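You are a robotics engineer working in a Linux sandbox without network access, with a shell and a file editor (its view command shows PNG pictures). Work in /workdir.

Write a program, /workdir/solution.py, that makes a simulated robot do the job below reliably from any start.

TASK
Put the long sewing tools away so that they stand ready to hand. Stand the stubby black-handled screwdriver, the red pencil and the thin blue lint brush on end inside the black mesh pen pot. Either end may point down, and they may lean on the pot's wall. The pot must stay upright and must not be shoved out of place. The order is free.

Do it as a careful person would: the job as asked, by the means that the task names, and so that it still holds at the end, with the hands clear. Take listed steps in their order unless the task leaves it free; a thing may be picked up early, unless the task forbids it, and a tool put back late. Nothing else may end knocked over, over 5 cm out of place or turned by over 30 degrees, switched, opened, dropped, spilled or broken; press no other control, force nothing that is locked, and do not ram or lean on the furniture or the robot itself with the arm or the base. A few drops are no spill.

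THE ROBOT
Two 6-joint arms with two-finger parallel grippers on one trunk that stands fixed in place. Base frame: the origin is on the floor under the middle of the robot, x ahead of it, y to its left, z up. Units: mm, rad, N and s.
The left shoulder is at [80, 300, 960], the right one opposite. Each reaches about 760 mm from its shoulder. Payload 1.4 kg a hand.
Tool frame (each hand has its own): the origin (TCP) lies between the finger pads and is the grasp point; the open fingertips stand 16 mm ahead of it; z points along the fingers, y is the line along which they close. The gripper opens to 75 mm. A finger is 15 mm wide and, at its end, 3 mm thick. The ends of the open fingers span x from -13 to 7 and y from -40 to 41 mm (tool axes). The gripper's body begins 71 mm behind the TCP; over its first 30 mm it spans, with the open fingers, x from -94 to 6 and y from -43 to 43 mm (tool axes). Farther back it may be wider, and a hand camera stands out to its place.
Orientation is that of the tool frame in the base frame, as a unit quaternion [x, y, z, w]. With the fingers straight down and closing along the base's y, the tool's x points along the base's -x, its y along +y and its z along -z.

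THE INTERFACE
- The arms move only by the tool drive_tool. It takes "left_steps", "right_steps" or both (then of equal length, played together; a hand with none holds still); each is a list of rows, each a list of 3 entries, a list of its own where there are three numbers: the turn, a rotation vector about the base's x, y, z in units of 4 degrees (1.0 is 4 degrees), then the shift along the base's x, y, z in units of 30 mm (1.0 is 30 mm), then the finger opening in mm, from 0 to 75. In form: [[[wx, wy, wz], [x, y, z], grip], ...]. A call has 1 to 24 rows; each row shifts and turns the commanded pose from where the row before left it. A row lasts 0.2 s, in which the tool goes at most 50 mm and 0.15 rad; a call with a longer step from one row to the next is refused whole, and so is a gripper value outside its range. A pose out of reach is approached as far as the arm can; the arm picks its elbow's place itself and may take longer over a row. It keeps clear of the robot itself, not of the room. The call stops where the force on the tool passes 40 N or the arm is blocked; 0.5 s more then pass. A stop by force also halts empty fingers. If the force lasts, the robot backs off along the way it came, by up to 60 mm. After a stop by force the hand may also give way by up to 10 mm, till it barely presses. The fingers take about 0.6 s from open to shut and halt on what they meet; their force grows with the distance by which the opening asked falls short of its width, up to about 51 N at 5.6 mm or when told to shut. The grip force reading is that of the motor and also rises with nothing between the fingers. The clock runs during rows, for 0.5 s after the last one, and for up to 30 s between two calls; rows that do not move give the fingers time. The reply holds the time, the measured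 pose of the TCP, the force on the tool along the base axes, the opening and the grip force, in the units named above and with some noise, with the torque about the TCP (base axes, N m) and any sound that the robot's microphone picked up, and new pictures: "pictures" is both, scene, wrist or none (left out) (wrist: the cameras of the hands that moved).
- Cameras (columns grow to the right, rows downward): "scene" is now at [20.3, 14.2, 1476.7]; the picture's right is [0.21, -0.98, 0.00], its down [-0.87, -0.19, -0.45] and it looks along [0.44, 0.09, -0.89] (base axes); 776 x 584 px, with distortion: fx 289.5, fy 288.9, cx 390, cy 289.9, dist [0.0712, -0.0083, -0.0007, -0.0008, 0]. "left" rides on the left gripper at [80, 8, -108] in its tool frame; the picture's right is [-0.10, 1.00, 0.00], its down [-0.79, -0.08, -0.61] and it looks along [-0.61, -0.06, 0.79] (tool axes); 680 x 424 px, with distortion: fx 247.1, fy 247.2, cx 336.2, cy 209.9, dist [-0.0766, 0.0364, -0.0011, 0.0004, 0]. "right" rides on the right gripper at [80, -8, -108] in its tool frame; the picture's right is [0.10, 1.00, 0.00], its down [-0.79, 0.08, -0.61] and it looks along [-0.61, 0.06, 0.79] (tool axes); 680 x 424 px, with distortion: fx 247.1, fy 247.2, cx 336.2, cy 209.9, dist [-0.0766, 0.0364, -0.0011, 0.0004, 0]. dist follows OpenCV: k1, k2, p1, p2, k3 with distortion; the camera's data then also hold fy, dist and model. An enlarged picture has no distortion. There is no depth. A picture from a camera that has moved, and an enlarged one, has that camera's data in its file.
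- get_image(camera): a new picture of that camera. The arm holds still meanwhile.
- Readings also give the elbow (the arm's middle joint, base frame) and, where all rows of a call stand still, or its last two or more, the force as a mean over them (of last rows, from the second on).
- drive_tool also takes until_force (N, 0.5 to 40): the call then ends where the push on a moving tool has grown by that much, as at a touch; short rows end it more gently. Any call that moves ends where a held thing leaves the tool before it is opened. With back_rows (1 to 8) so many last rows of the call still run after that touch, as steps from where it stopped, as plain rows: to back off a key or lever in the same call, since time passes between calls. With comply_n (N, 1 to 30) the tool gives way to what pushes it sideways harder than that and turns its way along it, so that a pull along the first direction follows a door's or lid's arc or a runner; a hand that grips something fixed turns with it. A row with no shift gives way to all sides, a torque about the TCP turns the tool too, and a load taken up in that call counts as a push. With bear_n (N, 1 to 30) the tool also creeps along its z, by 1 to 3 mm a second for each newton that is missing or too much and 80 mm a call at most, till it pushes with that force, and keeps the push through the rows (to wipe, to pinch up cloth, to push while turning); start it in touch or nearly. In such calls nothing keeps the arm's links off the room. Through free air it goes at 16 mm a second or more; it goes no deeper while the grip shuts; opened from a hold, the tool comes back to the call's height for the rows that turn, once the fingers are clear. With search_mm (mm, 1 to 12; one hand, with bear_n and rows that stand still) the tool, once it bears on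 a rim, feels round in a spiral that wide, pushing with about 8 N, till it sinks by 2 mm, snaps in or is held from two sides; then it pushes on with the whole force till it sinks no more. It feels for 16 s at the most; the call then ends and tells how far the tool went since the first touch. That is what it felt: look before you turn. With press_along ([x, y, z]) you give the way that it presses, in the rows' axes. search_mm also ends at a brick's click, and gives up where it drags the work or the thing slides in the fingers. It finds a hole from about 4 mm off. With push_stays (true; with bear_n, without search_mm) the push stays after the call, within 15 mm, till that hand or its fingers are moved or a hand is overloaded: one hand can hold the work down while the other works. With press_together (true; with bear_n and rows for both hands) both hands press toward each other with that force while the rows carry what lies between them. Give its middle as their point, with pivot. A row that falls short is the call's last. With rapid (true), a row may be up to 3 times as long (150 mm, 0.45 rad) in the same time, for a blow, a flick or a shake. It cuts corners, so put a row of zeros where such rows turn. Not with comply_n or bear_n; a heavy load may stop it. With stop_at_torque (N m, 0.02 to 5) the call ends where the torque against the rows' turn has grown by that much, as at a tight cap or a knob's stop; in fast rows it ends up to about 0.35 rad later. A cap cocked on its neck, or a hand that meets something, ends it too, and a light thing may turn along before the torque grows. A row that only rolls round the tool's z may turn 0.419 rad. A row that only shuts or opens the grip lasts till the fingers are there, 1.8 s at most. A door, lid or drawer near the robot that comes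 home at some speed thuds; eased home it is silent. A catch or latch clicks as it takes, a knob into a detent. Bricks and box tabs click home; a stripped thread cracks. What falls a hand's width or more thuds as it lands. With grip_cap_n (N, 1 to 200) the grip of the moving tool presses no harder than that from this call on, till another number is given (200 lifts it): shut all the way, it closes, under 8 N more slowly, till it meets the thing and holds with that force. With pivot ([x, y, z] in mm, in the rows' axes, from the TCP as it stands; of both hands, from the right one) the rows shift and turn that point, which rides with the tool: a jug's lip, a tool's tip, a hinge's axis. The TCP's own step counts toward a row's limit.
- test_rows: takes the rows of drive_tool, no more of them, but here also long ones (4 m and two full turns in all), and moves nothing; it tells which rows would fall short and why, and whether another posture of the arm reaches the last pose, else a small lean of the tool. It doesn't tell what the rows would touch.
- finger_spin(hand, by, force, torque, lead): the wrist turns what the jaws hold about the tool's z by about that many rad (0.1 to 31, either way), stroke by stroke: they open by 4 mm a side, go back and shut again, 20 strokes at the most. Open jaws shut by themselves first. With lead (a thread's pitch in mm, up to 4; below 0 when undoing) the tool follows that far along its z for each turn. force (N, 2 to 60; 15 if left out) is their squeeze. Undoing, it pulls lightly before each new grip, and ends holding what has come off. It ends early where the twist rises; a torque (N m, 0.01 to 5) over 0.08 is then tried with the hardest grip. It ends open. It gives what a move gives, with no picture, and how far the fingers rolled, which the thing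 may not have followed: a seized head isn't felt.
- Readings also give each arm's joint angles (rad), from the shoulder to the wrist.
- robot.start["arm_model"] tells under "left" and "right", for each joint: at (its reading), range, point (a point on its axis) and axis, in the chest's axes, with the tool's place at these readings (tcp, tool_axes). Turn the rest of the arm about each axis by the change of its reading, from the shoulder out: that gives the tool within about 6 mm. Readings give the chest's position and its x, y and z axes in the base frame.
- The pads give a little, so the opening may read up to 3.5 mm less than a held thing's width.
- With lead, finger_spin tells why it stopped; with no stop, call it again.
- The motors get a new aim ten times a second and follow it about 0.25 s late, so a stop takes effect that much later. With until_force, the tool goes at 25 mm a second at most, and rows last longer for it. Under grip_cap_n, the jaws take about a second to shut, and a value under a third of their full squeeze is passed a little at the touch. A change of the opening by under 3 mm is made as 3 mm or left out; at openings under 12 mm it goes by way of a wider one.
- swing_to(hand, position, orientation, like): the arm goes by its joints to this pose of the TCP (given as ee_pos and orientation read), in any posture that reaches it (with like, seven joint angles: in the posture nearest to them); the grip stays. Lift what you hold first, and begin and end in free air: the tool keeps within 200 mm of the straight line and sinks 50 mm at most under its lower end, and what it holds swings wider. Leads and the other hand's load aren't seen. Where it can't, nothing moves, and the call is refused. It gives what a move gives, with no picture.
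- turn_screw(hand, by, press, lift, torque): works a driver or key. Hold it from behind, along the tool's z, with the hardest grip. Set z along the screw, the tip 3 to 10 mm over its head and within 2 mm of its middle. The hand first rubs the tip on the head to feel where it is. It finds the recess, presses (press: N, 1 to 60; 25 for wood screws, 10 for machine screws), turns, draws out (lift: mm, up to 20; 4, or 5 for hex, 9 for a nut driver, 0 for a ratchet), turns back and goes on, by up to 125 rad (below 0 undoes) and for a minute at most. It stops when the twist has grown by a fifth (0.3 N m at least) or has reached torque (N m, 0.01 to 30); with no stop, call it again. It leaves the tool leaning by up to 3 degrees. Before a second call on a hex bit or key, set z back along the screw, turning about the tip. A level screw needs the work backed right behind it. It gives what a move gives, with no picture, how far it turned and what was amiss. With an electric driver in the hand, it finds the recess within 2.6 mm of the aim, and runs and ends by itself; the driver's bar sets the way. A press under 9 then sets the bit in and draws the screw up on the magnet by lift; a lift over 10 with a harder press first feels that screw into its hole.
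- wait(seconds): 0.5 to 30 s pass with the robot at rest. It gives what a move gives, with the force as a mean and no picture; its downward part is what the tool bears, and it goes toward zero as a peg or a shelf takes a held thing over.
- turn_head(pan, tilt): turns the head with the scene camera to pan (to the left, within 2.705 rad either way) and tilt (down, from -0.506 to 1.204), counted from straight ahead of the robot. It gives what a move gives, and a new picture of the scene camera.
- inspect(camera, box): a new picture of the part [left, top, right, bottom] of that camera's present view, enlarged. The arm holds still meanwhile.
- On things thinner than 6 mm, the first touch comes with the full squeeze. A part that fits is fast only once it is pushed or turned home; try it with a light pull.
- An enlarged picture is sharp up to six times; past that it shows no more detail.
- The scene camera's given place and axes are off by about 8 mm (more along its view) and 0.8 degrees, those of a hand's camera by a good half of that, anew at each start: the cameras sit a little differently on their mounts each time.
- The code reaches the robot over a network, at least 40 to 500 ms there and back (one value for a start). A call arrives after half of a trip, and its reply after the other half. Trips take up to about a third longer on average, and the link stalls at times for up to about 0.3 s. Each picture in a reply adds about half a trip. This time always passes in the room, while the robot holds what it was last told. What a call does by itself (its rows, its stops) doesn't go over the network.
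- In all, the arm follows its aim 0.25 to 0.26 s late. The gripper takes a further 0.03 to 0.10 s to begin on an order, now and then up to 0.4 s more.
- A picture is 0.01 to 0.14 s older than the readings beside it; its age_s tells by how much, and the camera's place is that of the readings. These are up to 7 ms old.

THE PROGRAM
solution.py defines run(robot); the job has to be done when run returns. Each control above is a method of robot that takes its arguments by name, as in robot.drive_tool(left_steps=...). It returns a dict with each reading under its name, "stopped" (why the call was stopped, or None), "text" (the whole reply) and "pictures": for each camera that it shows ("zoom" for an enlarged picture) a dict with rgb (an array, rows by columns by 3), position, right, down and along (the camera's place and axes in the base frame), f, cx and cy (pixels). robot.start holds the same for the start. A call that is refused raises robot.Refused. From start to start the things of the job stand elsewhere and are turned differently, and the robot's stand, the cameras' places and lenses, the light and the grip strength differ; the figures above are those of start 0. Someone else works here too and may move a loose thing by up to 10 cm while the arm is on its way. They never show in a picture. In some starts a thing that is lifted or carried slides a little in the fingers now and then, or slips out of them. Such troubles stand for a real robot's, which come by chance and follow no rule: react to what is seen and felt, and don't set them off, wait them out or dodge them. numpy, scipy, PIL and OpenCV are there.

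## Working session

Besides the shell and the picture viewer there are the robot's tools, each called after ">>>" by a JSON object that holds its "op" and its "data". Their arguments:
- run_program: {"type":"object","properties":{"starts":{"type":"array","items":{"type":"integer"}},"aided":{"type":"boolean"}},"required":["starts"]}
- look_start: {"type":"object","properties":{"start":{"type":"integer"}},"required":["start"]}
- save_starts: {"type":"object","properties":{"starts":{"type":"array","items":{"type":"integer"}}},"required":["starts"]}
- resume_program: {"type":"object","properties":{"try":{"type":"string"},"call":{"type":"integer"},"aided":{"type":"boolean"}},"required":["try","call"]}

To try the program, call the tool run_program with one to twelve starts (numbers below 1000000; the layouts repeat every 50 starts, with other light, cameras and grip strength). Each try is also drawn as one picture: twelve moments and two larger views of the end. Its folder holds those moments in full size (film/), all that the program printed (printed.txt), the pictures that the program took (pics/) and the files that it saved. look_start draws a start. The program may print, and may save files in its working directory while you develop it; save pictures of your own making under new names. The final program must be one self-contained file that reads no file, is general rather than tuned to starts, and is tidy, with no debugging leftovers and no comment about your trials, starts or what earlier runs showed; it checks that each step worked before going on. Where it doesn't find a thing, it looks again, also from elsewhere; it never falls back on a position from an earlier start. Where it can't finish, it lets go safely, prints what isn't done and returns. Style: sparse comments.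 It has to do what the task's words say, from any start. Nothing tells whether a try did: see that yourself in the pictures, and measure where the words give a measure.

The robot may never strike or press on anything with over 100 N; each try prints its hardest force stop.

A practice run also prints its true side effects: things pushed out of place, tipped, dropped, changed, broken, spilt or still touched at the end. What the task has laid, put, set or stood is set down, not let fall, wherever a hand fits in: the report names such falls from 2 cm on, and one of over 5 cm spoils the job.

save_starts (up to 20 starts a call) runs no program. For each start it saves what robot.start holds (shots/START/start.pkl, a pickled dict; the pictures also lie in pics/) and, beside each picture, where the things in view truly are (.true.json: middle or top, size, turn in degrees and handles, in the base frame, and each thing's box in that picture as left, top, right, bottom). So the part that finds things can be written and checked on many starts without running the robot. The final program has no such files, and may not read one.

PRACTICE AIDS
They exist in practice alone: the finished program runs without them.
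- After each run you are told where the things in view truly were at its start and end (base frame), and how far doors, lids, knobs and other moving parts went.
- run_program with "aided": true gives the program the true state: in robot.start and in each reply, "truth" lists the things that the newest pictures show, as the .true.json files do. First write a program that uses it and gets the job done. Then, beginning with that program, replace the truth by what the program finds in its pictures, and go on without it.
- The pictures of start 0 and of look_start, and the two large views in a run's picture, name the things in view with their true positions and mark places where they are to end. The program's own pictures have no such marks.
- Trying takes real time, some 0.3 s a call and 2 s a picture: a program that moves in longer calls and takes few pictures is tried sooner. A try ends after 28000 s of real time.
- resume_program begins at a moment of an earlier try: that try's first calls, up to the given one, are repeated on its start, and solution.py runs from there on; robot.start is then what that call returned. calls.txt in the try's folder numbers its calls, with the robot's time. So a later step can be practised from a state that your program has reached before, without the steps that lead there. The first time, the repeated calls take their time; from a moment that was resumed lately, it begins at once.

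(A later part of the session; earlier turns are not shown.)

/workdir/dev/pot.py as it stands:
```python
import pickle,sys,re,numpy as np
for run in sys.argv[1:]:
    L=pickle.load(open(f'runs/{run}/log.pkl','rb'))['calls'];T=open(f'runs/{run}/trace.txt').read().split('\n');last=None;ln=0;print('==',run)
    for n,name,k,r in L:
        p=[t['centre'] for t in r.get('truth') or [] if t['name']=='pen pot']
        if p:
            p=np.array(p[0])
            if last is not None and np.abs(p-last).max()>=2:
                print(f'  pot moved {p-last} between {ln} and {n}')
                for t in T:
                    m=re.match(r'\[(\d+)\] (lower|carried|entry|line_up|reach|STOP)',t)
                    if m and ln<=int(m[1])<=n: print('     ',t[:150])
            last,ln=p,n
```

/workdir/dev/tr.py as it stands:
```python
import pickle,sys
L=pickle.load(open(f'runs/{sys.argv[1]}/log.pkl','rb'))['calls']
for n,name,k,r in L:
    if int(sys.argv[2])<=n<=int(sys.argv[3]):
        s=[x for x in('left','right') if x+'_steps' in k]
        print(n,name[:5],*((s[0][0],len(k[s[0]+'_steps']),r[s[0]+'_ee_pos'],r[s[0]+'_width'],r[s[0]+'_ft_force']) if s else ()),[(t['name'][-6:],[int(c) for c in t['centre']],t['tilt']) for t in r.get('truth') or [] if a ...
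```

View /workdir/runs/023_start12/film.png

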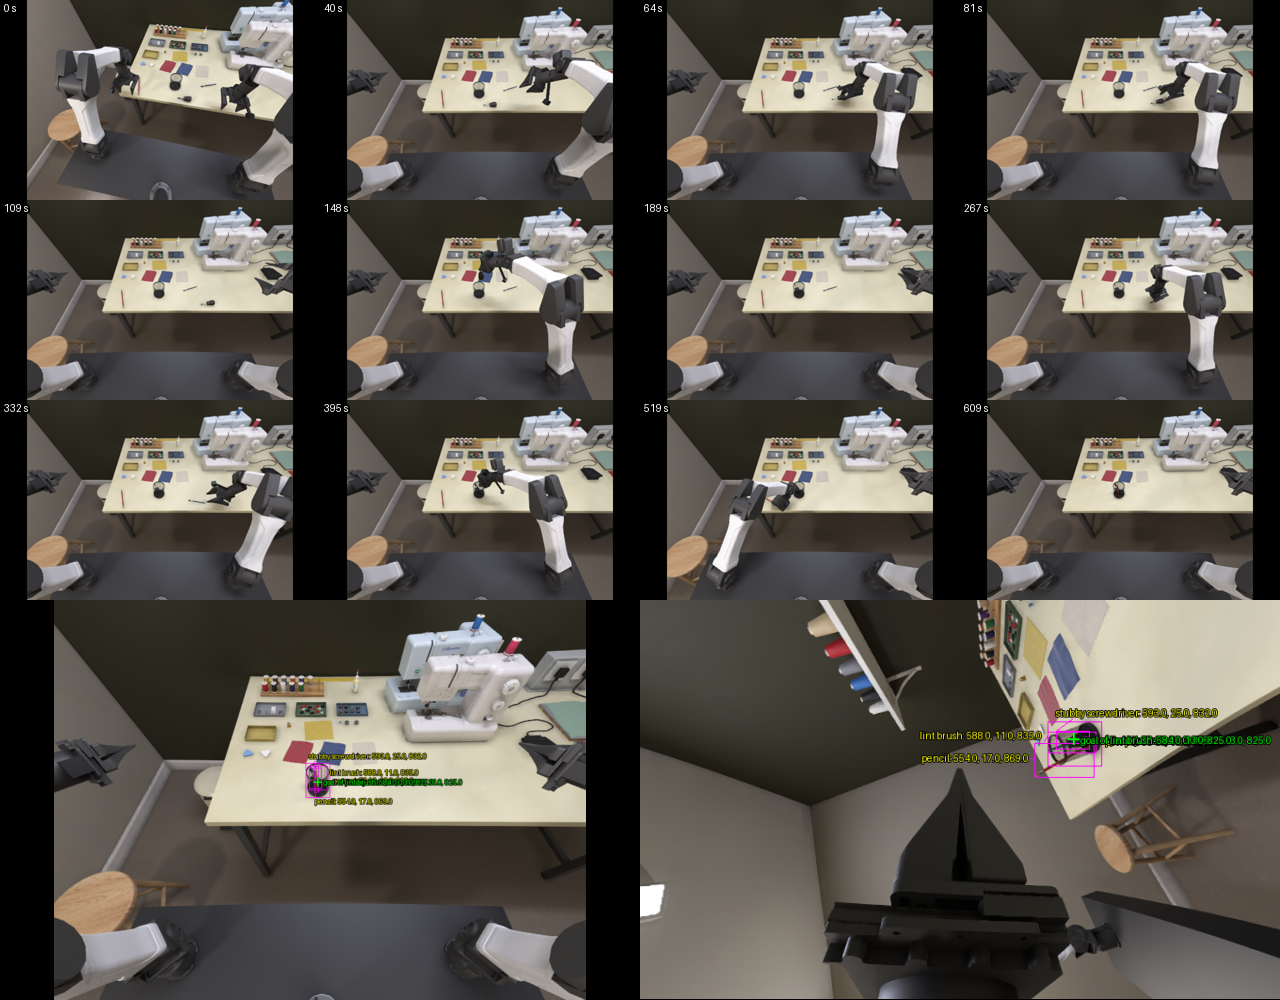

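```bash
cd /workdir && R=$(cd runs; ls -d 023_*); python3 dev/pot.py $R 2>&1 | tail -60 | cut -c1-170; python3 dev/ins.py $R 2>&1 | cut -c1-220 | tail -40; grep -h "standing" runs/023_start12/trace.txt | tail -3 | cut -c1-150
```

```text
== 023_start12
== 023_start14
  pot moved [0. 2. 0.] between 72 and 73
  pot moved [1. 2. 1.] between 76 and 77
  pot moved [ 1.  3. -1.] between 77 and 78
      [78] lower False at [485.3 -21.2 803.8] off [-0.7  0.2] to 805.65 tips 867.33 F 1.30
== 023_start19
== 023_start23
  pot moved [0. 2. 0.] between 62 and 63
== 023_start28
== 023_start6
start12  screwd [3.1 2.4 0.8] 25 [3.2 2.2 0.2] 22 [3.  2.8 3. ] 21 [3.7 1.7 0.6] 22 sl54+7 ln14 r0.15 spot[0. 4]                 FF rel [6. 9.] z834>832 pot [0. 0.]
start12  lint b [-0.1 -0.   1.7] 46 [-0.5  0.1  1.2] 44 [-0.2 -0.7  0.5] 40 sl53+14 ln7 r0.29 spot[ -8. -20. ]           FF rel [ -5. -13.] z843>835 pot [0. 0.]
start12  pencil [-0.8  0.8 -0.3] 95 [-1.   0.2  0.3] 85 [-0.2 -0.  -1.4] 85 [-0.   0.4 -0.5] 85 sl67+0 ln0 r0.27 spot[-20.   0. ]            FF rel [-22.   3.] z873>869 pot [0. 0.]
start14  screwd [ 4.1  2.8 -1.2] 21 [3.8 0.2 0.6] 18 [ 4.2 -0.4  3.6] 16 sl60+0 ln14 r0.62 spot[ 2. 12.]              FF rel [ 6. 10.] z833>832 pot [2. 8.]
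start14  lint b [-0.2  0.4  0.9] 37 [ 0.2 -0.1  0.7] 56      sl55+0 ln7 r0.41 spot[ -4. -20. ]            FF rel [ -3. -13.] z844>834 pot [0. 0.]
start14  pencil [-0.9 -0.9 -2.5] 87 [-0.4  0.1 -0.4] 82      sl70+0 ln0 r0.54 spot[-20.  -8. ]            FF rel [-15.  -3.] z872>865 pot [0. 0.]
start19  screwd [2.2 4.6 1.8] 25 [3.5 4.7 4.2] 22            sl55+0 ln14 r0.25 spot[0. 6]                 FF rel [ 3. 11.] z833>832 pot [0. 0.]
start19  lint b [-0.2  0.7  1.6] 54 [-0.1  0.7  1.6] 60      sl56+0 ln7 r0.20 spot[  0. -16. ]            FF rel [ 1. -9.] z843>834 pot [0. 0.]
start19  pencil [ 1.5  1.4 -0.6] 80 [0.8 0.7 0.3] 78         sl58+7 ln7 r0.38 spot[-20.  -8. ]            FF rel [-15. -17.] z870>856 pot [0. 0.]
start23  screwd [1.6 0.2 1.2] 24 [ 4.4 -0.   0. ] 22         sl58+0 ln14 r0.26 spot[0. 8]                 FF rel [ 0. 12.] z837>832 pot [1. 4.]
start23  lint b [ 1.2 -0.4  1.8] 57 [ 1.4 -0.3  1.3] 58 [ 1.3 -1.6  1.1] 58 [ 1.5 -1.2  1.3] 57 sl59+0 ln7 r0.30 spot[-12. -16. ]            FF rel [-13.  -7.] z843>835 pot [0. 0.]
start23  pencil [ 1.1 -0.9 -1.7] 92 [-0.2 -1.7  0.4] 89      sl76+0 ln-7 r0.09 spot[  8. -20. ]           FF rel [15. -2.] z870>857 pot [0. 0.]
start28  screwd [ 2.8  5.1 -1.4] 18 [2.4 1.5 3.1] 20         sl55+0 ln10 r0.69 spot[2. 8]                 FF rel [ 7. 11.] z832>831 pot [0. 0.]
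start28  lint b [-0.4 -0.   0.4] 51 [-0.4 -0.8 -0.2] 46      sl59+0 ln7 r0.54 spot[-16. -16. ]            FF rel [ -9. -11.] z844>842 pot [0. 0.]
start28  pencil [ 0.4 -1.   1.3] 35 [ 0.8 -1.8  2.1] 44 [-0.1 -1.2  2. ] 52 [ 0.4 -1.3  3.4] 51 sl54+0 ln0 r0.58 spot[-16.  12. ]            FF rel [-21.  14.] z870>869 pot [ 2. -1.]
start6   screwd [1.2 2.7 3.9] 20 [0.9 2.1 4. ] 18            sl57+0 ln10 r0.50 spot[2. 4]                 FF rel [5. 7.] z834>832 pot [0. 0.]
start6   lint b [ 0.7 -0.6  1.2] 55 [-0.1 -0.   2.6] 55      sl56+0 ln7 r0.45 spot[-12. -16. ]            FF rel [-10.  -8.] z843>834 pot [0. 0.]
start6   pencil [ 0.7  0.5 -1.6] 63 [ 0.3  0.9 -1.3] 63      sl68+0 ln-7 r0.70 spot[ 12. -20. ]           FF rel [  5. -11.] z872>859 pot [0. 0.]
[396] standing [94, 96, 98] screwdriver score 16.98 [11.7 15.6 48.8] lean 18 [6, 1, 10] ERR [ 2.7  3.6 -3.2]
[396] standing [94, 96, 98] lint brush score 66.94 [ 3.3 -3.1 53.8] lean 32 [9, 15, 43] ERR [-0.7 -1.1 -1.2]
[396] standing [94, 96, 98] pencil score 126.94 [-30.2   3.8  89. ] lean 9 [18, 52, 57] ERR [-0.2 -0.2  0. ]
```

```bash
cd /workdir && python3 dev/tr.py 023_start14 58 82 screwdriver pot | cut -c1-200; grep -E "^\[(5[5-9]|6[0-9]|7[0-9])\]" runs/023_start14/trace.txt | cut -c1-170
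```

```text
58 inspe [('driver', [496, -33, 946], 89), ('en pot', [488, -48, 829], 0)]
59 inspe [('driver', [496, -33, 946], 89), ('en pot', [488, -48, 829], 0)]
60 drive r 3 [493.6, -19.4, 981.4] 5.6 [-5.9, -3.3, -2.2] [('driver', [494, -29, 941], 80), ('en pot', [488, -48, 829], 0)]
61 inspe [('driver', [494, -29, 941], 80), ('en pot', [488, -48, 829], 0)]
62 inspe [('driver', [494, -29, 941], 80), ('en pot', [488, -48, 829], 0)]
63 drive r 1 [495.7, -18.8, 981.3] 5.6 [-0.7, -0.2, 1.2] [('driver', [497, -29, 941], 80), ('en pot', [488, -48, 829], 0)]
64 drive r 1 [495.6, -18.8, 978.8] 5.6 [0.7, -0.4, 1.4] [('driver', [496, -29, 939], 80), ('en pot', [488, -48, 829], 0)]
65 drive r 1 [495.0, -19.1, 971.0] 5.6 [0.7, -1.0, 1.6] [('driver', [496, -29, 931], 80), ('en pot', [488, -48, 829], 0)]
66 drive r 1 [494.5, -19.5, 964.2] 5.6 [1.4, -0.1, 1.1] [('driver', [495, -30, 924], 80), ('en pot', [488, -48, 829], 0)]
67 drive r 1 [494.8, -19.1, 957.6] 5.6 [3.1, 1.6, 1.0] [('driver', [496, -30, 917], 80), ('en pot', [488, -48, 829], 0)]
68 drive r 1 [494.4, -19.5, 951.1] 5.6 [1.0, 0.9, 2.8] [('driver', [495, -30, 911], 80), ('en pot', [488, -48, 829], 0)]
69 drive r 1 [495.0, -18.8, 943.5] 5.6 [3.2, 0.7, 1.7] [('driver', [496, -29, 903], 80), ('en pot', [488, -48, 829], 0)]
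70 drive r 1 [494.7, -19.1, 937.3] 5.6 [-0.6, -0.2, 1.4] [('driver', [496, -30, 897], 80), ('en pot', [488, -48, 829], 0)]
71 drive r 1 [494.3, -19.3, 929.3] 5.6 [-3.6, -2.3, 0.5] [('driver', [495, -30, 889], 80), ('en pot', [488, -48, 829], 0)]
72 drive r 1 [495.8, -18.5, 923.8] 5.6 [0.3, -0.1, 2.5] [('driver', [497, -29, 884], 80), ('en pot', [488, -47, 829], 0)]
73 drive r 1 [495.2, -19.2, 916.7] 5.6 [1.5, -0.6, 1.1] [('driver', [496, -29, 877], 80), ('en pot', [488, -45, 829], 0)]
74 drive r 1 [494.4, -19.3, 908.1] 5.6 [-0.5, 0.5, 1.3] [('driver', [495, -30, 868], 80), ('en pot', [488, -45, 829], 0)]
75 drive r 1 [494.9, -18.6, 902.0] 5.6 [1.7, -0.2, 2.1] [('driver', [496, -30, 862], 80), ('en pot', [488, -45, 829], 0)]
76 drive r 1 [494.1, -19.5, 894.7] 5.6 [0.1, -0.2, 1.8] [('driver', [495, -30, 855], 80), ('en pot', [488, -45, 829], 0)]
77 drive r 1 [496.4, -18.5, 890.5] 5.6 [0.0, -0.4, 2.3] [('driver', [497, -29, 851], 80), ('en pot', [489, -43, 830], 2)]
78 drive r 1 [494.0, -18.8, 880.5] 5.6 [1.2, 0.3, 1.3] [('driver', [495, -30, 841], 80), ('en pot', [490, -40, 829], 0)]
79 drive r 1 [494.1, -19.3, 876.7] 5.6 [1.4, -0.5, 1.9] [('driver', [495, -30, 837], 80), ('en pot', [490, -40, 829], 0)]
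80 drive r 1 [494.7, -19.0, 872.7] 5.6 [0.4, -0.3, 0.6] [('driver', [496, -30, 833], 80), ('en pot', [490, -40, 829], 0)]
81 drive r 2 [494.6, -18.9, 872.7] 14.6 [-1.0, -0.6, 1.0] [('driver', [496, -27, 832], 77), ('en pot', [490, -40, 829], 0)]
82 drive r 3 [494.6, -18.8, 872.7] 14.6 [-1.6, -0.8, 0.0] [('driver', [496, -27, 832], 77), ('en pot', [490, -40, 829], 0)]
[55] find_pot v14 [488.4 -49.5 780. ] 0.54
[55] carried v14 score 21.22 turn [-0.3  2.8  1.2] tip moved [  1.5 -12.  -11.8] ERR [ 4.1  2.8 -1.2]
[55] entry yaw 52 slant 69 + 0 lean 10 spot [ 6. 12.  4.] end [71.8  1.5 25.8] room 0.80
[57] reach err [-0.1  0.4  2.6]
[59] find_pot v16 [488.5 -49.5 780. ] 0.50
[59] carried v16 score 18.04 turn [-0.4 -5.3  2.8] tip moved [1.4 1.9 1.3] ERR [3.8 0.2 0.6]
[59] entry yaw 52 slant 60 + 0 lean 14 spot [ 2. 12.  4.] end [70.   5.  32.3] room 0.60
[62] find_pot v18 [488.5 -49.5 780. ] 0.49
[62] carried v18 score 16.73 turn [-0.2  0.3  0.5] tip moved [-0.8 -0.2  5.1] ERR [ 4.2 -0.4  3.6]
[62] entry yaw 52 slant 60 + 0 lean 14 spot [ 2. 12.  4.] end [70.1  5.7 31.9] room 0.62
[62] line_up bias [-4.5 16.   5.7] w 5.60
[78] lower False at [485.3 -21.2 803.8] off [-0.7  0.2] to 805.65 tips 867.33 F 1.30
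```

>>> {"op": "run_program", "data": {"starts": [52,65,53,67,79,54,59,68], "aided": true}}

```text
start 52: the program ran to its end; ended at 520 s after 328 calls; force stops 0; side effects: none; picture: runs/024_start52/film.png
truly, at the start (base frame, mm): stubby screwdriver middle [497.0, -67.0, 796.0], turned -67.0 degrees; pen pot middle [639.0, 21.0, 829.0], turned -15.0 degrees; pencil middle [640.0, 196.0, 784.0], turned -100.0 degrees; lint brush middle [628.0, -268.0, 784.0], turned -98.0 degrees; marking chalk middle [774.0, 311.0, 783.0], turned -70.0 degrees; marking chalk middle [771.0, 239.0, 783.0], turned -20.0 degrees; calico swatch middle [774.0, -183.0, 780.0], its own corners [[707.0, -131.0, 781.0], [711.0, -230.0, 780.0], [840.0, -232.0, 780.0], [835.0, -134.0, 781.0]], 100% lying open; cotton swatch middle [783.0, 97.0, 780.0], its own corners [[729.0, 162.0, 780.0], [711.0, 65.0, 782.0], [836.0, 34.0, 780.0], [854.0, 131.0, 780.0]], 100% lying open
truly, at the end (base frame, mm): stubby screwdriver middle [643.0, 30.0, 831.0], turned -129.0 degrees; pen pot middle [637.0, 21.0, 829.0], turned -16.0 degrees; pencil middle [627.0, 12.0, 870.0], turned 114.0 degrees; lint brush middle [650.0, 1.0, 843.0], turned -149.0 degrees
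truly, parts that move: front machine tension dial turns from 0 (shut) to 200 (open) degrees: 80 at the start, 80 to 80 on the way, 80 at the end; front machine presser foot slides from 0 (shut) to 9 (open) mm: -0 at the start, -0 to -0 on the way, -0 at the end; tweezers leg turns from 0 (shut) to 3 (open) degrees: -0 at the start, -0 to -0 on the way, -0 at the end; front machine bobbin cover slides from 0 (shut) to 32 (open) mm: 0 at the start, 0 to 0 on the way, 0 at the end; front machine threader grip turns from 0 (shut) to 10 (open) degrees: -0 at the start, -0 to -0 on the way, -0 at the end; front machine needle threader slides from 0 (shut) to 34 (open) mm: -0 at the start, -0 to -0 on the way, -0 at the end; front machine needle bar slides from 0 (shut) to 32 (open) mm: 0 at the start, 0 to 0 on the way, 0 at the end; front machine needle clamp screw turns from 0 (shut) to 180 (open) degrees: 0 at the start, 0 to 0 on the way, 0 at the end
All three tools stand in the pot.

start 65: the program ran to its end; ended at 508 s after 298 calls; force stops 0; side effects: none; picture: runs/024_start65/film.png
truly, at the start (base frame, mm): stubby screwdriver middle [514.0, -191.0, 796.0], turned -82.0 degrees; pen pot middle [458.0, 15.0, 829.0], turned -72.0 degrees; pencil middle [635.0, 152.0, 784.0], turned 96.0 degrees; lint brush middle [582.0, -32.0, 784.0], turned 34.0 degrees; marking chalk middle [724.0, 311.0, 783.0], turned -70.0 degrees; marking chalk middle [721.0, 239.0, 783.0], turned -20.0 degrees; calico swatch middle [724.0, -183.0, 780.0], its own corners [[657.0, -131.0, 781.0], [661.0, -230.0, 780.0], [790.0, -232.0, 780.0], [785.0, -134.0, 781.0]], 100% lying open; cotton swatch middle [733.0, 97.0, 780.0], its own corners [[679.0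, 162.0, 780.0], [661.0, 65.0, 782.0], [786.0, 34.0, 780.0], [804.0, 131.0, 780.0]], 100% lying open; denim swatch middle [723.0, -44.0, 781.0], its own corners [[671.0, 22.0, 781.0], [650.0, -74.0, 781.0], [774.0, -107.0, 781.0], [795.0, -11.0, 781.0]], 100% lying open
truly, at the end (base frame, mm): stubby screwdriver middle [445.0, 33.0, 830.0], turned 136.0 degrees; pen pot middle [458.0, 22.0, 829.0], turned -71.0 degrees; pencil middle [479.0, 17.0, 870.0], turned 176.0 degrees; lint brush middle [463.0, 22.0, 834.0], turned -87.0 degrees; front machine tension dial middle [858.0, -512.0, 1073.0], turned to 80.0 degrees (shut 0.0, open 200.0)
truly, parts that move: front machine tension dial turns from 0 (shut) to 200 (open) degrees: 80 at the start, 80 to 80 on the way, 80 at the end; front machine presser foot slides from 0 (shut) to 9 (open) mm: -0 at the start, -0 to -0 on the way, -0 at the end; tweezers leg turns from 0 (shut) to 3 (open) degrees: -0 at the start, -0 to -0 on the way, -0 at the end
Trying again: the lint brush may have been moved
All three tools stand in the pot.

start 53: the program ran to its end; ended at 530 s after 293 calls; force stops 0; side effects: none; picture: runs/024_start53/film.png
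truly, at the start (base frame, mm): stubby screwdriver middle [430.0, 2.0, 796.0], turned 39.0 degrees; pen pot middle [587.0, -31.0, 829.0], turned -113.0 degrees; pencil middle [516.0, 232.0, 784.0], turned 118.0 degrees; lint brush middle [592.0, -202.0, 784.0], turned -177.0 degrees; marking chalk middle [721.0, 289.0, 783.0], turned -20.0 degrees; marking chalk middle [724.0, 361.0, 783.0], turned -70.0 degrees; calico swatch middle [724.0, -133.0, 780.0], its own corners [[657.0, -81.0, 781.0], [661.0, -180.0, 780.0], [790.0, -182.0, 780.0], [785.0, -84.0, 781.0]], 100% lying open; cotton swatch middle [733.0, 147.0, 780.0], its own corners [[679.0, 212.0, 780.0], [661.0, 115.0, 782.0], [786.0, 84.0, 780.0], [804.0, 181.0, 780.0]], 100% lying open
truly, at the end (base frame, mm): stubby screwdriver middle [589.0, -45.0, 831.0], turned -90.0 degrees; pen pot middle [587.0, -31.0, 829.0], turned -113.0 degrees; pencil middle [601.0, -38.0, 856.0], turned -41.0 degrees; lint brush middle [587.0, -4.0, 843.0], turned -119.0 degrees; front machine stitch dial middle [796.0, -608.0, 1010.0], turned to 0.0 degrees (shut 0.0, open 180.0); front machine tension dial middle [858.0, -462.0, 1073.0], turned to 80.0 degrees (shut 0.0, open 200.0)
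truly, parts that move: front machine take-up lever slides from 0 (shut) to 46 (open) mm: 0 at the start, 0 to 0 on the way, 0 at the end; front machine stitch dial turns from 0 (shut) to 180 (open) degrees: 0 at the start, 0 to 0 on the way, 0 at the end; front machine tension dial turns from 0 (shut) to 200 (open) degrees: 80 at the start, 80 to 80 on the way, 80 at the end; front machine threader grip turns from 0 (shut) to 10 (open) degrees: -0 at the start, -0 to -0 on the way, -0 at the end; front machine needle bar slides from 0 (shut) to 32 (open) mm: 0 at the start, 0 to 0 on the way, 0 at the end; front machine presser foot slides from 0 (shut) to 9 (open) mm: -0 at the start, -0 to -0 on the way, -0 at the end; tweezers leg turns from 0 (shut) to 3 (open) degrees: -0 at the start, -0 to -0 on the way, -0 at the end; front machine bobbin cover slides from 0 (shut) to 32 (open) mm: 0 at the start, 0 to 0 on the way, 0 at the end
Trying again: the screwdriver may have been moved
All three tools stand in the pot.

start 67: the program ran to its end; ended at 584 s after 329 calls; force stops 0; side effects: none; picture: runs/024_start67/film.png
truly, at the start (base frame, mm): stubby screwdriver middle [642.0, -203.0, 796.0], turned -10.0 degrees; pen pot middle [583.0, 41.0, 829.0], turned -169.0 degrees; pencil middle [613.0, 261.0, 784.0], turned 171.0 degrees; lint brush middle [512.0, -107.0, 784.0], turned 169.0 degrees; marking chalk middle [771.0, 289.0, 783.0], turned -20.0 degrees; marking chalk middle [774.0, 361.0, 783.0], turned -70.0 degrees; calico swatch middle [774.0, -133.0, 780.0], its own corners [[707.0, -81.0, 781.0], [711.0, -180.0, 780.0], [840.0, -182.0, 780.0], [835.0, -84.0, 781.0]], 100% lying open; cotton swatch middle [783.0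, 147.0, 780.0], its own corners [[729.0, 212.0, 780.0], [711.0, 115.0, 782.0], [836.0, 84.0, 780.0], [854.0, 181.0, 780.0]], 100% lying open
truly, at the end (base frame, mm): stubby screwdriver middle [589.0, 56.0, 832.0], turned 78.0 degrees; pen pot middle [583.0, 41.0, 829.0], turned -169.0 degrees; pencil middle [565.0, 59.0, 862.0], turned 105.0 degrees; lint brush middle [585.0, 40.0, 834.0], turned -110.0 degrees
truly, parts that move: front machine bobbin cover slides from 0 (shut) to 32 (open) mm: 0 at the start, 0 to 0 on the way, 0 at the end; front machine threader grip turns from 0 (shut) to 10 (open) degrees: -0 at the start, -0 to -0 on the way, -0 at the end; front machine needle bar slides from 0 (shut) to 32 (open) mm: 0 at the start, 0 to 0 on the way, 0 at the end; front machine presser foot slides from 0 (shut) to 9 (open) mm: -0 at the start, -0 to -0 on the way, -0 at the end; tweezers leg turns from 0 (shut) to 3 (open) degrees: -0 at the start, -0 to -0 on the way, -0 at the end; front machine take-up lever slides from 0 (shut) to 46 (open) mm: 0 at the start, 0 to 0 on the way, 0 at the end
All three tools stand in the pot.

start 79: the program ran to its end; ended at 497 s after 297 calls; force stops 0; side effects: none; picture: runs/024_start79/film.png
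truly, at the start (base frame, mm): stubby screwdriver middle [455.0, -12.0, 796.0], turned -3.0 degrees; pen pot middle [593.0, -5.0, 829.0], turned -116.0 degrees; pencil middle [488.0, 283.0, 784.0], turned 18.0 degrees; lint brush middle [560.0, -202.0, 784.0], turned 79.0 degrees; marking chalk middle [724.0, 311.0, 783.0], turned -70.0 degrees; marking chalk middle [721.0, 239.0, 783.0], turned -20.0 degrees; calico swatch middle [724.0, -183.0, 780.0], its own corners [[657.0, -131.0, 781.0], [661.0, -230.0, 780.0], [790.0, -232.0, 780.0], [785.0, -134.0, 781.0]], 100% lying open; cotton swatch middle [733.0, 97.0, 780.0], its own corners [[679.0, 162.0, 780.0], [661.0, 65.0, 782.0], [786.0, 34.0, 780.0], [804.0, 131.0, 780.0]], 100% lying open; denim swatch middle [723.0, -44.0, 781.0], its own corners [[671.0, 22.0, 781.0], [650.0, -74.0, 781.0], [774.0, -107.0, 781.0], [795.0, -11.0, 781.0]], 100% lying open
truly, at the end (base frame, mm): stubby screwdriver middle [595.0, -2.0, 831.0], turned -124.0 degrees; pen pot middle [593.0, -5.0, 829.0], turned -116.0 degrees; pencil middle [594.0, -9.0, 864.0], turned -25.0 degrees; lint brush middle [579.0, 4.0, 837.0], turned -119.0 degrees
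truly, parts that move: front machine tension dial turns from 0 (shut) to 200 (open) degrees: 80 at the start, 80 to 80 on the way, 80 at the end; front machine threader grip turns from 0 (shut) to 10 (open) degrees: -0 at the start, -0 to -0 on the way, -0 at the end; front machine bobbin cover slides from 0 (shut) to 32 (open) mm: 0 at the start, 0 to 0 on the way, 0 at the end; front machine take-up lever slides from 0 (shut) to 46 (open) mm: 0 at the start, 0 to 0 on the way, 0 at the end; front machine presser foot slides from 0 (shut) to 9 (open) mm: -0 at the start, -0 to -0 on the way, -0 at the end; tweezers leg turns from 0 (shut) to 3 (open) degrees: -0 at the start, -0 to -0 on the way, -0 at the end; front machine stitch dial turns from 0 (shut) to 180 (open) degrees: 0 at the start, 0 to 0 on the way, 0 at the end; front machine stitch length dial turns from 0 (shut) to 120 (open) degrees: 40 at the start, 40 to 40 on the way, 40 at the end
All three tools stand in the pot.

start 54: the program ran to its end; ended at 603 s after 304 calls; force stops 0; side effects: none; picture: runs/024_start54/film.png
truly, at the start (base frame, mm): stubby screwdriver middle [472.0, -187.0, 796.0], turned -23.0 degrees; pen pot middle [509.0, -20.0, 829.0], turned 97.0 degrees; pencil middle [377.0, 217.0, 784.0], turned 97.0 degrees; lint brush middle [441.0, -108.0, 784.0], turned 11.0 degrees; marking chalk middle [671.0, 289.0, 783.0], turned -20.0 degrees; marking chalk middle [674.0, 361.0, 783.0], turned -70.0 degrees; cotton swatch middle [683.0, 147.0, 780.0], its own corners [[629.0, 212.0, 780.0], [611.0, 115.0, 782.0], [736.0, 84.0, 780.0], [754.0, 181.0, 780.0]], 100% lying open; calico swatch middle [674.0, -133.0, 780.0], its own corners [[607.0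, -81.0, 781.0], [611.0, -180.0, 780.0], [740.0, -182.0, 780.0], [735.0, -84.0, 781.0]], 100% lying open; empty parts tray middle [790.0, 320.0, 789.0], turned -90.0 degrees; front machine bobbin cover middle [796.0, -402.0, 861.0], slid to 0.0 (shut 0.0, open 32.0); denim swatch middle [673.0, 6.0, 781.0], its own corners [[621.0, 72.0, 781.0], [600.0, -24.0, 781.0], [724.0, -57.0, 781.0], [745.0, 39.0, 781.0]], 100% lying open; bobbin middle [797.0, -400.0, 853.0], turned -90.0 degrees; front machine threader grip middle [826.0, -378.0, 917.0], turned to -0.0 degrees (shut 0.0, open 10.0); front machine take-up lever middle [791.0, -419.0, 1047.0], slid to 0.0 (shut 0.0, open 46.0); front machine needle bar middle [830.0, -400.0, 930.0], slid to 0.0 (shut 0.0, open 32.0)
truly, at the end (base frame, mm): stubby screwdriver middle [511.0, -3.0, 832.0], turned 72.0 degrees; pen pot middle [509.0, -20.0, 829.0], turned 97.0 degrees; pencil middle [509.0, -4.0, 856.0], turned 80.0 degrees; lint brush middle [516.0, -34.0, 843.0], turned -81.0 degrees; front machine tension dial middle [808.0, -462.0, 1073.0], turned to 80.0 degrees (shut 0.0, open 200.0); front machine stitch dial middle [746.0, -608.0, 1010.0], turned to 0.0 degrees (shut 0.0, open 180.0); marking chalk middle [674.0, 361.0, 783.0], turned -70.0 degrees; front machine bobbin winder middle [806.0, -578.0, 1076.0], slid to 0.0 (shut 0.0, open 10.0); front machine stitch length dial middle [746.0, -608.0, 944.0], turned to 40.0 degrees (shut 0.0, open 120.0); marking chalk middle [671.0, 289.0, 783.0], turned -20.0 degrees
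truly, parts that move: front machine bobbin cover slides from 0 (shut) to 32 (open) mm: 0 at the start, 0 to 0 on the way, 0 at the end; front machine threader grip turns from 0 (shut) to 10 (open) degrees: -0 at the start, -0 to -0 on the way, -0 at the end; front machine take-up lever slides from 0 (shut) to 46 (open) mm: 0 at the start, 0 to 0 on the way, 0 at the end; front machine needle bar slides from 0 (shut) to 32 (open) mm: 0 at the start, 0 to 0 on the way, 0 at the end; front machine tension dial turns from 0 (shut) to 200 (open) degrees: 80 at the start, 80 to 80 on the way, 80 at the end; front machine stitch length dial turns from 0 (shut) to 120 (open) degrees: 40 at the start, 40 to 40 on the way, 40 at the end; front machine stitch dial turns from 0 (shut) to 180 (open) degrees: 0 at the start, 0 to 0 on the way, 0 at the end; front machine bobbin winder slides from 0 (shut) to 10 (open) mm: 0 at the start, 0 to 0 on the way, 0 at the end
Trying again: the screwdriver is not where it was
Trying again: the screwdriver is not where it was
Trying again: the screwdriver is not where it was
Trying again: the screwdriver is not where it was
Trying again: the screwdriver may have been moved
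All three tools stand in the pot.

start 59: the program ran to its end; ended at 406 s after 276 calls; force stops 0; side effects: none; picture: runs/024_start59/film.png
truly, at the start (base frame, mm): stubby screwdriver middle [461.0, -279.0, 796.0], turned 18.0 degrees; pen pot middle [497.0, -35.0, 829.0], turned 7.0 degrees; pencil middle [630.0, 289.0, 784.0], turned -123.0 degrees; lint brush middle [529.0, -137.0, 784.0], turned -12.0 degrees; marking chalk middle [724.0, 311.0, 783.0], turned -70.0 degrees; marking chalk middle [721.0, 239.0, 783.0], turned -20.0 degrees; calico swatch middle [724.0, -183.0, 780.0], its own corners [[657.0, -131.0, 781.0], [661.0, -230.0, 780.0], [790.0, -232.0, 780.0], [785.0, -134.0, 781.0]], 100% lying open; cotton swatch middle [733.0, 97.0, 780.0], its own corners [[679.0, 162.0, 780.0], [661.0, 65.0, 782.0], [786.0, 34.0, 780.0], [804.0, 131.0, 780.0]], 100% lying open; denim swatch middle [723.0, -44.0, 781.0], its own corners [[671.0, 22.0, 781.0], [650.0, -74.0, 781.0], [774.0, -107.0, 781.0], [795.0, -11.0, 781.0]], 100% lying open
truly, at the end (base frame, mm): stubby screwdriver middle [500.0, -19.0, 832.0], turned 76.0 degrees; pen pot middle [497.0, -35.0, 829.0], turned 7.0 degrees; pencil middle [495.0, -18.0, 856.0], turned 77.0 degrees; lint brush middle [506.0, -37.0, 835.0], turned -113.0 degrees; marking chalk middle [724.0, 311.0, 783.0], turned -70.0 degrees
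truly, parts that move: front machine bobbin cover slides from 0 (shut) to 32 (open) mm: 0 at the start, 0 to 0 on the way, 0 at the end; front machine threader grip turns from 0 (shut) to 10 (open) degrees: -0 at the start, -0 to -0 on the way, -0 at the end; front machine presser foot slides from 0 (shut) to 9 (open) mm: -0 at the start, -0 to -0 on the way, -0 at the end
All three tools stand in the pot.

start 68: the program ran to its end; ended at 710 s after 360 calls; force stops 0; side effects: none; picture: runs/024_start68/film.png
truly, at the start (base frame, mm): stubby screwdriver middle [400.0, -232.0, 796.0], turned 9.0 degrees; pen pot middle [437.0, 152.0, 829.0], turned 55.0 degrees; pencil middle [553.0, 273.0, 784.0], turned -151.0 degrees; lint brush middle [517.0, -20.0, 784.0], turned -97.0 degrees; marking chalk middle [671.0, 289.0, 783.0], turned -20.0 degrees; marking chalk middle [674.0, 361.0, 783.0], turned -70.0 degrees; calico swatch middle [674.0, -133.0, 780.0], its own corners [[607.0, -81.0, 781.0], [611.0, -180.0, 780.0], [740.0, -182.0, 780.0], [735.0, -84.0, 781.0]], 100% lying open; cotton swatch middle [683.0, 147.0, 780.0], its own corners [[629.0, 212.0, 780.0], [611.0, 115.0, 782.0], [736.0, 84.0, 780.0], [754.0, 181.0, 780.0]], 100% lying open; empty parts tray middle [790.0, 320.0, 789.0], turned -90.0 degrees; bobbin middle [797.0, -400.0, 853.0], turned -90.0 degrees; denim swatch middle [673.0, 6.0, 781.0], its own corners [[621.0, 72.0, 781.0], [600.0, -24.0, 781.0], [724.0, -57.0, 781.0], [745.0, 39.0, 781.0]], 100% lying open; front machine threader grip middle [826.0, -378.0, 917.0], turned to -0.0 degrees (shut 0.0, open 10.0); front machine take-up lever middle [791.0, -419.0, 1047.0], slid to 0.0 (shut 0.0,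 open 46.0); front machine needle bar middle [830.0, -400.0, 930.0], slid to 0.0 (shut 0.0, open 32.0); tweezers leg middle [808.0, -486.0, 865.0], turned to -0.0 degrees (shut 0.0, open 3.0)
truly, at the end (base frame, mm): stubby screwdriver middle [435.0, 164.0, 831.0], turned 64.0 degrees; pen pot middle [437.0, 152.0, 829.0], turned 55.0 degrees; pencil middle [446.0, 147.0, 870.0], turned -172.0 degrees; lint brush middle [444.0, 153.0, 835.0], turned -89.0 degrees; front machine tension dial middle [808.0, -462.0, 1073.0], turned to 80.0 degrees (shut 0.0, open 200.0); front machine stitch dial middle [746.0, -608.0, 1010.0], turned to 0.0 degrees (shut 0.0, open 180.0); front machine stitch length dial middle [746.0, -608.0, 944.0], turned to 40.0 degrees (shut 0.0, open 120.0); front machine bobbin winder middle [806.0, -578.0, 1076.0], slid to 0.0 (shut 0.0, open 10.0); marking chalk middle [674.0, 361.0, 783.0], turned -70.0 degrees; front machine reverse lever middle [745.0, -608.0, 890.0], slid to -0.0 (shut 0.0, open 13.0); marking chalk middle [671.0, 289.0, 783.0], turned -20.0 degrees; front machine needle bar middle [830.0, -400.0, 930.0], slid to 0.0 (shut 0.0, open 32.0); front machine threader grip middle [826.0, -378.0, 917.0], turned to -0.0 degrees (shut 0.0, open 10.0)
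truly, parts that move: front machine threader grip turns from 0 (shut) to 10 (open) degrees: -0 at the start, -0 to -0 on the way, -0 at the end; front machine take-up lever slides from 0 (shut) to 46 (open) mm: 0 at the start, 0 to 0 on the way, 0 at the end; front machine needle bar slides from 0 (shut) to 32 (open) mm: 0 at the start, 0 to 0 on the way, 0 at the end; tweezers leg turns from 0 (shut) to 3 (open) degrees: -0 at the start, -0 to -0 on the way, -0 at the end; front machine tension dial turns from 0 (shut) to 200 (open) degrees: 80 at the start, 80 to 80 on the way, 80 at the end; front machine stitch dial turns from 0 (shut) to 180 (open) degrees: 0 at the start, 0 to 0 on the way, 0 at the end; front machine stitch length dial turns from 0 (shut) to 120 (open) degrees: 40 at the start, 40 to 40 on the way, 40 at the end; front machine reverse lever slides from 0 (shut) to 13 (open) mm: -0 at the start, -0 to -0 on the way, -0 at the end
Trying again: the screwdriver may have been moved
Trying again: the screwdriver may have been moved
Trying again: the lint brush may have been moved
Trying again: the lint brush may have been moved
All three tools stand in the pot.
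```

```bash
cd /workdir && grep -E "screwdriver|SETB|mount" runs/024_start54/trace.txt | head -32 | cut -c1-170;  grep -E "SHIFT|POT G|SETB" runs/024_start68/trace.txt | cut -c1-150; R=$(cd runs; ls -d 024_*); python3 dev/ins.py $R 2>&1 | cut -c1-220
```

```text
[9] find_lying v4 screwdriver [ 460.1 -180.7  797.6] yaw -24 tilt 88 score 42.5 q 0.89 1.00  true [472.0, -187.0, 796.0] yaw -23.0 tilt 0
[9] SHIFT screwdriver Grasp right s-27 w-1 p6 l0 ([449.0, -220.0], -90, np.float64(0.28), 41)
[12] mount v5 [-2.   2.8 -1.3] 0.53
[12] find_lying v5 screwdriver [ 464.5 -183.6  798.8] yaw -21 tilt 87 score 19.3 q 0.47 1.00  true [472.0, -187.0, 796.0] yaw -23.0 tilt 0
[24] fit_lying v6 screwdriver [ 466.1 -182.9  796.2] yaw -16 tilt 89 score 1.4 q 0.19 0.72 moved [1.6 0.7 2.3] [-1.3 -4.2  4.5] 
[49] find_lying v8 screwdriver [ 453.9 -227.9  796.9] yaw -93 tilt 89 score 28.9 q 0.58 1.00  true [458.0, -229.0, 796.0] yaw -88.0 tilt 0
[49] POT GRASP screwdriver Grasp right s31 w-1 p28 l0 room 0.57 gap 142.70
[52] mount v9 [-1.9  2.7  0.1] 0.46
[52] find_lying v9 screwdriver [ 453.6 -229.   790.3] yaw -86 tilt 79 score 44.8 q 0.82 1.00  true [458.0, -229.0, 796.0] yaw -88.0 tilt 0
[65] fit_lying v10 screwdriver [ 453.7 -227.6  786.3] yaw -86 tilt 78 score 47.5 q 0.86 1.00 moved [ 0.1  1.4 -0.5] [1.  0.  0.1] 
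[118] standing [20, 22, 24] screwdriver score 36.12 [ 5.1 22.8 49.9] lean 12 [8, 3, 25] ERR [ 3.1  5.8 -2.1]
[118] find_lying v19 screwdriver [ 721.8 -382.8  797.6] yaw 99 tilt 88 score 12.8 q 0.37 1.00  true [511.0, -3.0, 832.0] yaw 72.0 tilt 79
[121] mount v25 [ 3.7  6.5 -6. ] 0.48
[181] standing [36, 38, 40] screwdriver score 32.52 [ 5.2 22.3 49.8] lean 13 [8, 3, 21] ERR [ 3.2  5.3 -2.2]
[181] find_lying v35 screwdriver [ 716.1 -385.   796.9] yaw 92 tilt 89 score 11.9 q 0.37 1.00  true [511.0, -3.0, 832.0] yaw 72.0 tilt 79
[184] mount v41 [2.7 6.1 0.7] 0.36
[245] standing [52, 54, 56] screwdriver score 15.46 [ 2.9 18.2 49.2] lean 16 [-2, 5, 13] ERR [ 0.9  1.2 -2.8]
[245] find_lying v51 screwdriver [ 719.2 -386.   797.2] yaw 99 tilt 89 score 13.5 q 0.38 1.00  true [511.0, -3.0, 832.0] yaw 72.0 tilt 79
[245] SHIFT screwdriver Grasp right s-27 w-1 p6 l40 ([449.0, -380.0], 90, np.float64(0.06), 254)
[247] mount v57 [-2.2  2.7 -0.1] 0.47
[247] find_lying v57 screwdriver [ 734.3 -401.2  794.3] yaw 99 tilt 90 score 5.7 q 0.25 1.00  true [511.0, -3.0, 832.0] yaw 72.0 tilt 79
[247] SETBACK the screwdriver is not where it was
[256] standing [60, 62, 64] screwdriver score 16.44 [ 2.7 18.3 49.2] lean 16 [-2, 5, 14] ERR [ 0.7  1.3 -2.8]
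[256] find_lying v59 screwdriver [ 719.2 -385.6  797.2] yaw 99 tilt 89 score 13.5 q 0.38 1.00  true [511.0, -3.0, 832.0] yaw 72.0 tilt 79
[256] SHIFT screwdriver Grasp right s-27 w-1 p18 l40 ([449.0, -380.0], 90, np.float64(0.07), 217)
[258] mount v65 [-2.1  2.7 -0. ] 0.46
[258] find_lying v65 screwdriver [ 742.2 -405.5  791. ] yaw 103 tilt 84 score 4.8 q 0.23 1.00  true [511.0, -3.0, 832.0] yaw 72.0 tilt 79
[258] SETBACK the screwdriver is not where it was
[267] standing [68, 70, 72] screwdriver score 15.84 [ 3.6 19.7 49.5] lean 15 [-2, 4, 14] ERR [ 1.6  2.7 -2.5]
[267] find_lying v67 screwdriver [ 719.  -385.1  797.4] yaw 99 tilt 88 score 13.4 q 0.38 1.00  true [511.0, -3.0, 832.0] yaw 72.0 tilt 79
[267] SHIFT screwdriver Grasp right s-27 w-1 p6 l40 ([449.0, -380.0], 90, np.float64(0.06), 254)
[269] mount v73 [-2.2  2.7 -0.1] 0.48
[9] SHIFT screwdriver Grasp right s-27 w-1 p6 l0 ([453.0, -260.0], 105, np.float64(0.51), 126)
[12] SETBACK the screwdriver may have been moved
[17] SHIFT screwdriver Grasp right s-27 w-1 p-6 l0 ([453.0, -300.0], 105, np.float64(0.73), 181)
[55] POT GRASP screwdriver Grasp right s31 w-1 p28 l0 room 0.57 gap 118.45
[57] SETBACK the screwdriver may have been moved
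[61] POT GRASP screwdriver Grasp right s31 w-1 p28 l0 room 0.60 gap 125.17
[122] SHIFT lint brush Grasp left s5 w1 p12 l8 ([438.0, 360.0], -75, np.float64(0.09), 31)
[125] SETBACK the lint brush may have been moved
[135] SHIFT lint brush Grasp right s5 w1 p-30 l0 ([434.0, -160.0], -60, np.float64(0.15), 92)
[137] SETBACK the lint brush may have been moved
[146] SHIFT lint brush Grasp right s5 w1 p-36 l0 ([438.0, -240.0], -75, np.float64(0.17), 102)
[189] POT GRASP lint brush Grasp right s-45 w1 p25 l0 room 0.45 gap 150.05
[254] SHIFT pencil Grasp left s0 w1 p-12 l12 ([438.0, 360.0], 105, np.float64(0.16), 25)
[297] POT GRASP pencil Grasp left s54 w-1 p25 l0 room 0.44 gap 163.90
start52  screwd [ 3.3  1.8 -0.2] 26 [ 3.7  1.4 -0.3] 22      sl60+14 ln10 r0.08 spot[ 6. 12.]             FF rel [ 9. 15.] z835>831 pot [0. 1.]
start52  lint b [ 0.9 -0.7  0. ] 46 [ 0.4 -1.1  1.2] 37 [ 0.3 -0.8  1.7] 44 [ 0.2 -0.8  1.1] 40 sl61+14 ln0 r0.16 spot[  4. -20. ]           FT rel [ 10. -19.] z843>843 pot [0. 0.]
start52  pencil [ 0.3 -0.2  1.4] 76 [ 0.2 -0.1  0.7] 78      sl64+7 ln0 r0.19 spot[ -8. -16. ]            FF rel [-10. -10.] z872>870 pot [0. 0.]
start53  screwd [ 0.8 -5.2  4.6] 25 [ 2.3 -1.8  4.3] 22      sl53+14 ln14 r0.14 spot[-2. -6.]             FF rel [ 4. -8.] z832>832 pot [0. 0.]
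start53  lint b [ 1.3 -2.3  0.3] 47 [ 1.2 -2.7  0.3] 43 [ 0.9 -3.1  2.7] 53 sl62+0 ln0 r0.20 spot[-4. 20.]               FF rel [-3. 22.] z843>843 pot [0. 0.]
start53  pencil [-0.9 -3.1  2. ] 73 [-0.2 -3.5  1.6] 72      sl61+14 ln7 r0.37 spot[-20.  12. ]           FF rel [-18.   9.] z871>856 pot [0. 0.]
start54  screwd [1.6 3.3 3.8] 26 [3.4 3.6 4.2] 25            sl54+0 ln14 r0.35 spot[-4.  6.]              FF rel [ 2. 11.] z832>832 pot [0. 0.]
start54  lint b [0.  0.1 1.7] 56 [-0.6  0.7  1.3] 51         sl69+0 ln0 r0.49 spot[  4. -16. ]            FF rel [  8. -12.] z843>843 pot [0. 0.]
start54  pencil [-0.6  0.   0.8] 76 [-0.1  0.5  1. ] 74      sl66+0 ln0 r0.36 spot[-16. -12. ]            FF rel [-11.  -8.] z872>856 pot [0. 0.]
start59  screwd [ 5.1  4.6 -1.4] 19 [2.5 2.2 0.6] 20         sl52+0 ln14 r0.39 spot[-2.  6.]              FF rel [ 4. 11.] z835>832 pot [0. 0.]
start59  lint b [ 0.1 -0.4  0.5] 56 [ 0.4 -0.9  1. ] 58      sl55+0 ln7 r0.40 spot[ -4. -20. ]            FF rel [ -1. -14.] z843>835 pot [0. 0.]
start59  pencil [-0.5 -0.4  0.2] 80                          sl68+0 ln0 r0.44 spot[-16. -12. ]            FF rel [-11.  -8.] z870>868 pot [0. 0.]
start65  screwd [ 3.9  3.  -1.5] 24 [ 3.7 -2.8  2.3] 12      sl52+0 ln14 r0.42 spot[0. 6]                 FF rel [ 1. 11.] z838>831 pot [1. 4.]
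start65  lint b [ 0.6  1.6 -0.7] 54 [1.6 1.1 0.9] 55 [1.7 0.6 0.7] 46 sl59+0 ln7 r0.54 spot[  8. -16. ]            FF rel [  6. -12.] z844>834 pot [-1.  3.]
start65  pencil [-0.5  0.2  1.1] 80 [-0.3  0.7  0.4] 72 [0.6 0.8 0.5] 73 [-0.3  1.   0.6] 73 sl68+0 ln0 r0.66 spot[20. -4.]               FF rel [20. -6.] z872>870 pot [0. 0.]
start67  screwd [1.9 4.2 1.3] 25 [1.4 3.8 3.7] 21            sl57+14 ln14 r0.14 spot[0. 8]                FF rel [4. 8.] z836>832 pot [0. 0.]
start67  lint b [0.7 0.1 1.4] 54 [0.5 0.  1.8] 56            sl58+14 ln7 r0.22 spot[ -4. -20. ]           FF rel [  0. -15.] z843>834 pot [0. 0.]
start67  pencil [-0.1  0.7  1.4] 93 [0.7 0.2 1.5] 87         sl67+0 ln0 r0.34 spot[-20.  -8. ]            FF rel [-15.  -3.] z872>866 pot [0. 0.]
start68  screwd [-0.1  4.5  2. ] 23 [ 0.3  2.4 -0.7] 23      sl54+7 ln14 r0.16 spot[-10.   2. ]           FF rel [-2.  6.] z838>831 pot [0. 0.]
start68  lint b [0.2 0.3 2.4] 57 [-0.6  1.   1. ] 55         sl61+7 ln7 r0.22 spot[  0. -20. ]            FF rel [  7. -19.] z845>835 pot [0. 0.]
start68  pencil [0.5 2.3 0.2] 80 [0.5 2.1 1.1] 75            sl65+0 ln0 r0.57 spot[20. -4.]               FF rel [23. -2.] z870>870 pot [0. 0.]
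start79  screwd [3.6 3.1 3.7] 31 [4.  2.9 3.9] 26            sl58+7 ln14 r0.20 spot[ 2. 10.]              FF rel [ 6. 11.] z832>831 pot [0. 0.]
start79  lint b [ 0.6 -1.   0.2] 51 [ 1.1 -2.3  1. ] 51      sl59+7 ln7 r0.28 spot[-20. -12. ]            FF rel [-18.  -5.] z845>837 pot [0. 0.]
start79  pencil [-0.6 -1.2 -2.5] 89 [-0.  -1.3 -2.6] 87 [-0.5 -0.9 -1.8] 87 sl65+7 ln0 r0.22 spot[ -4. -24. ]            FF rel [  4. -18.] z874>869 pot [0. 0.]
```

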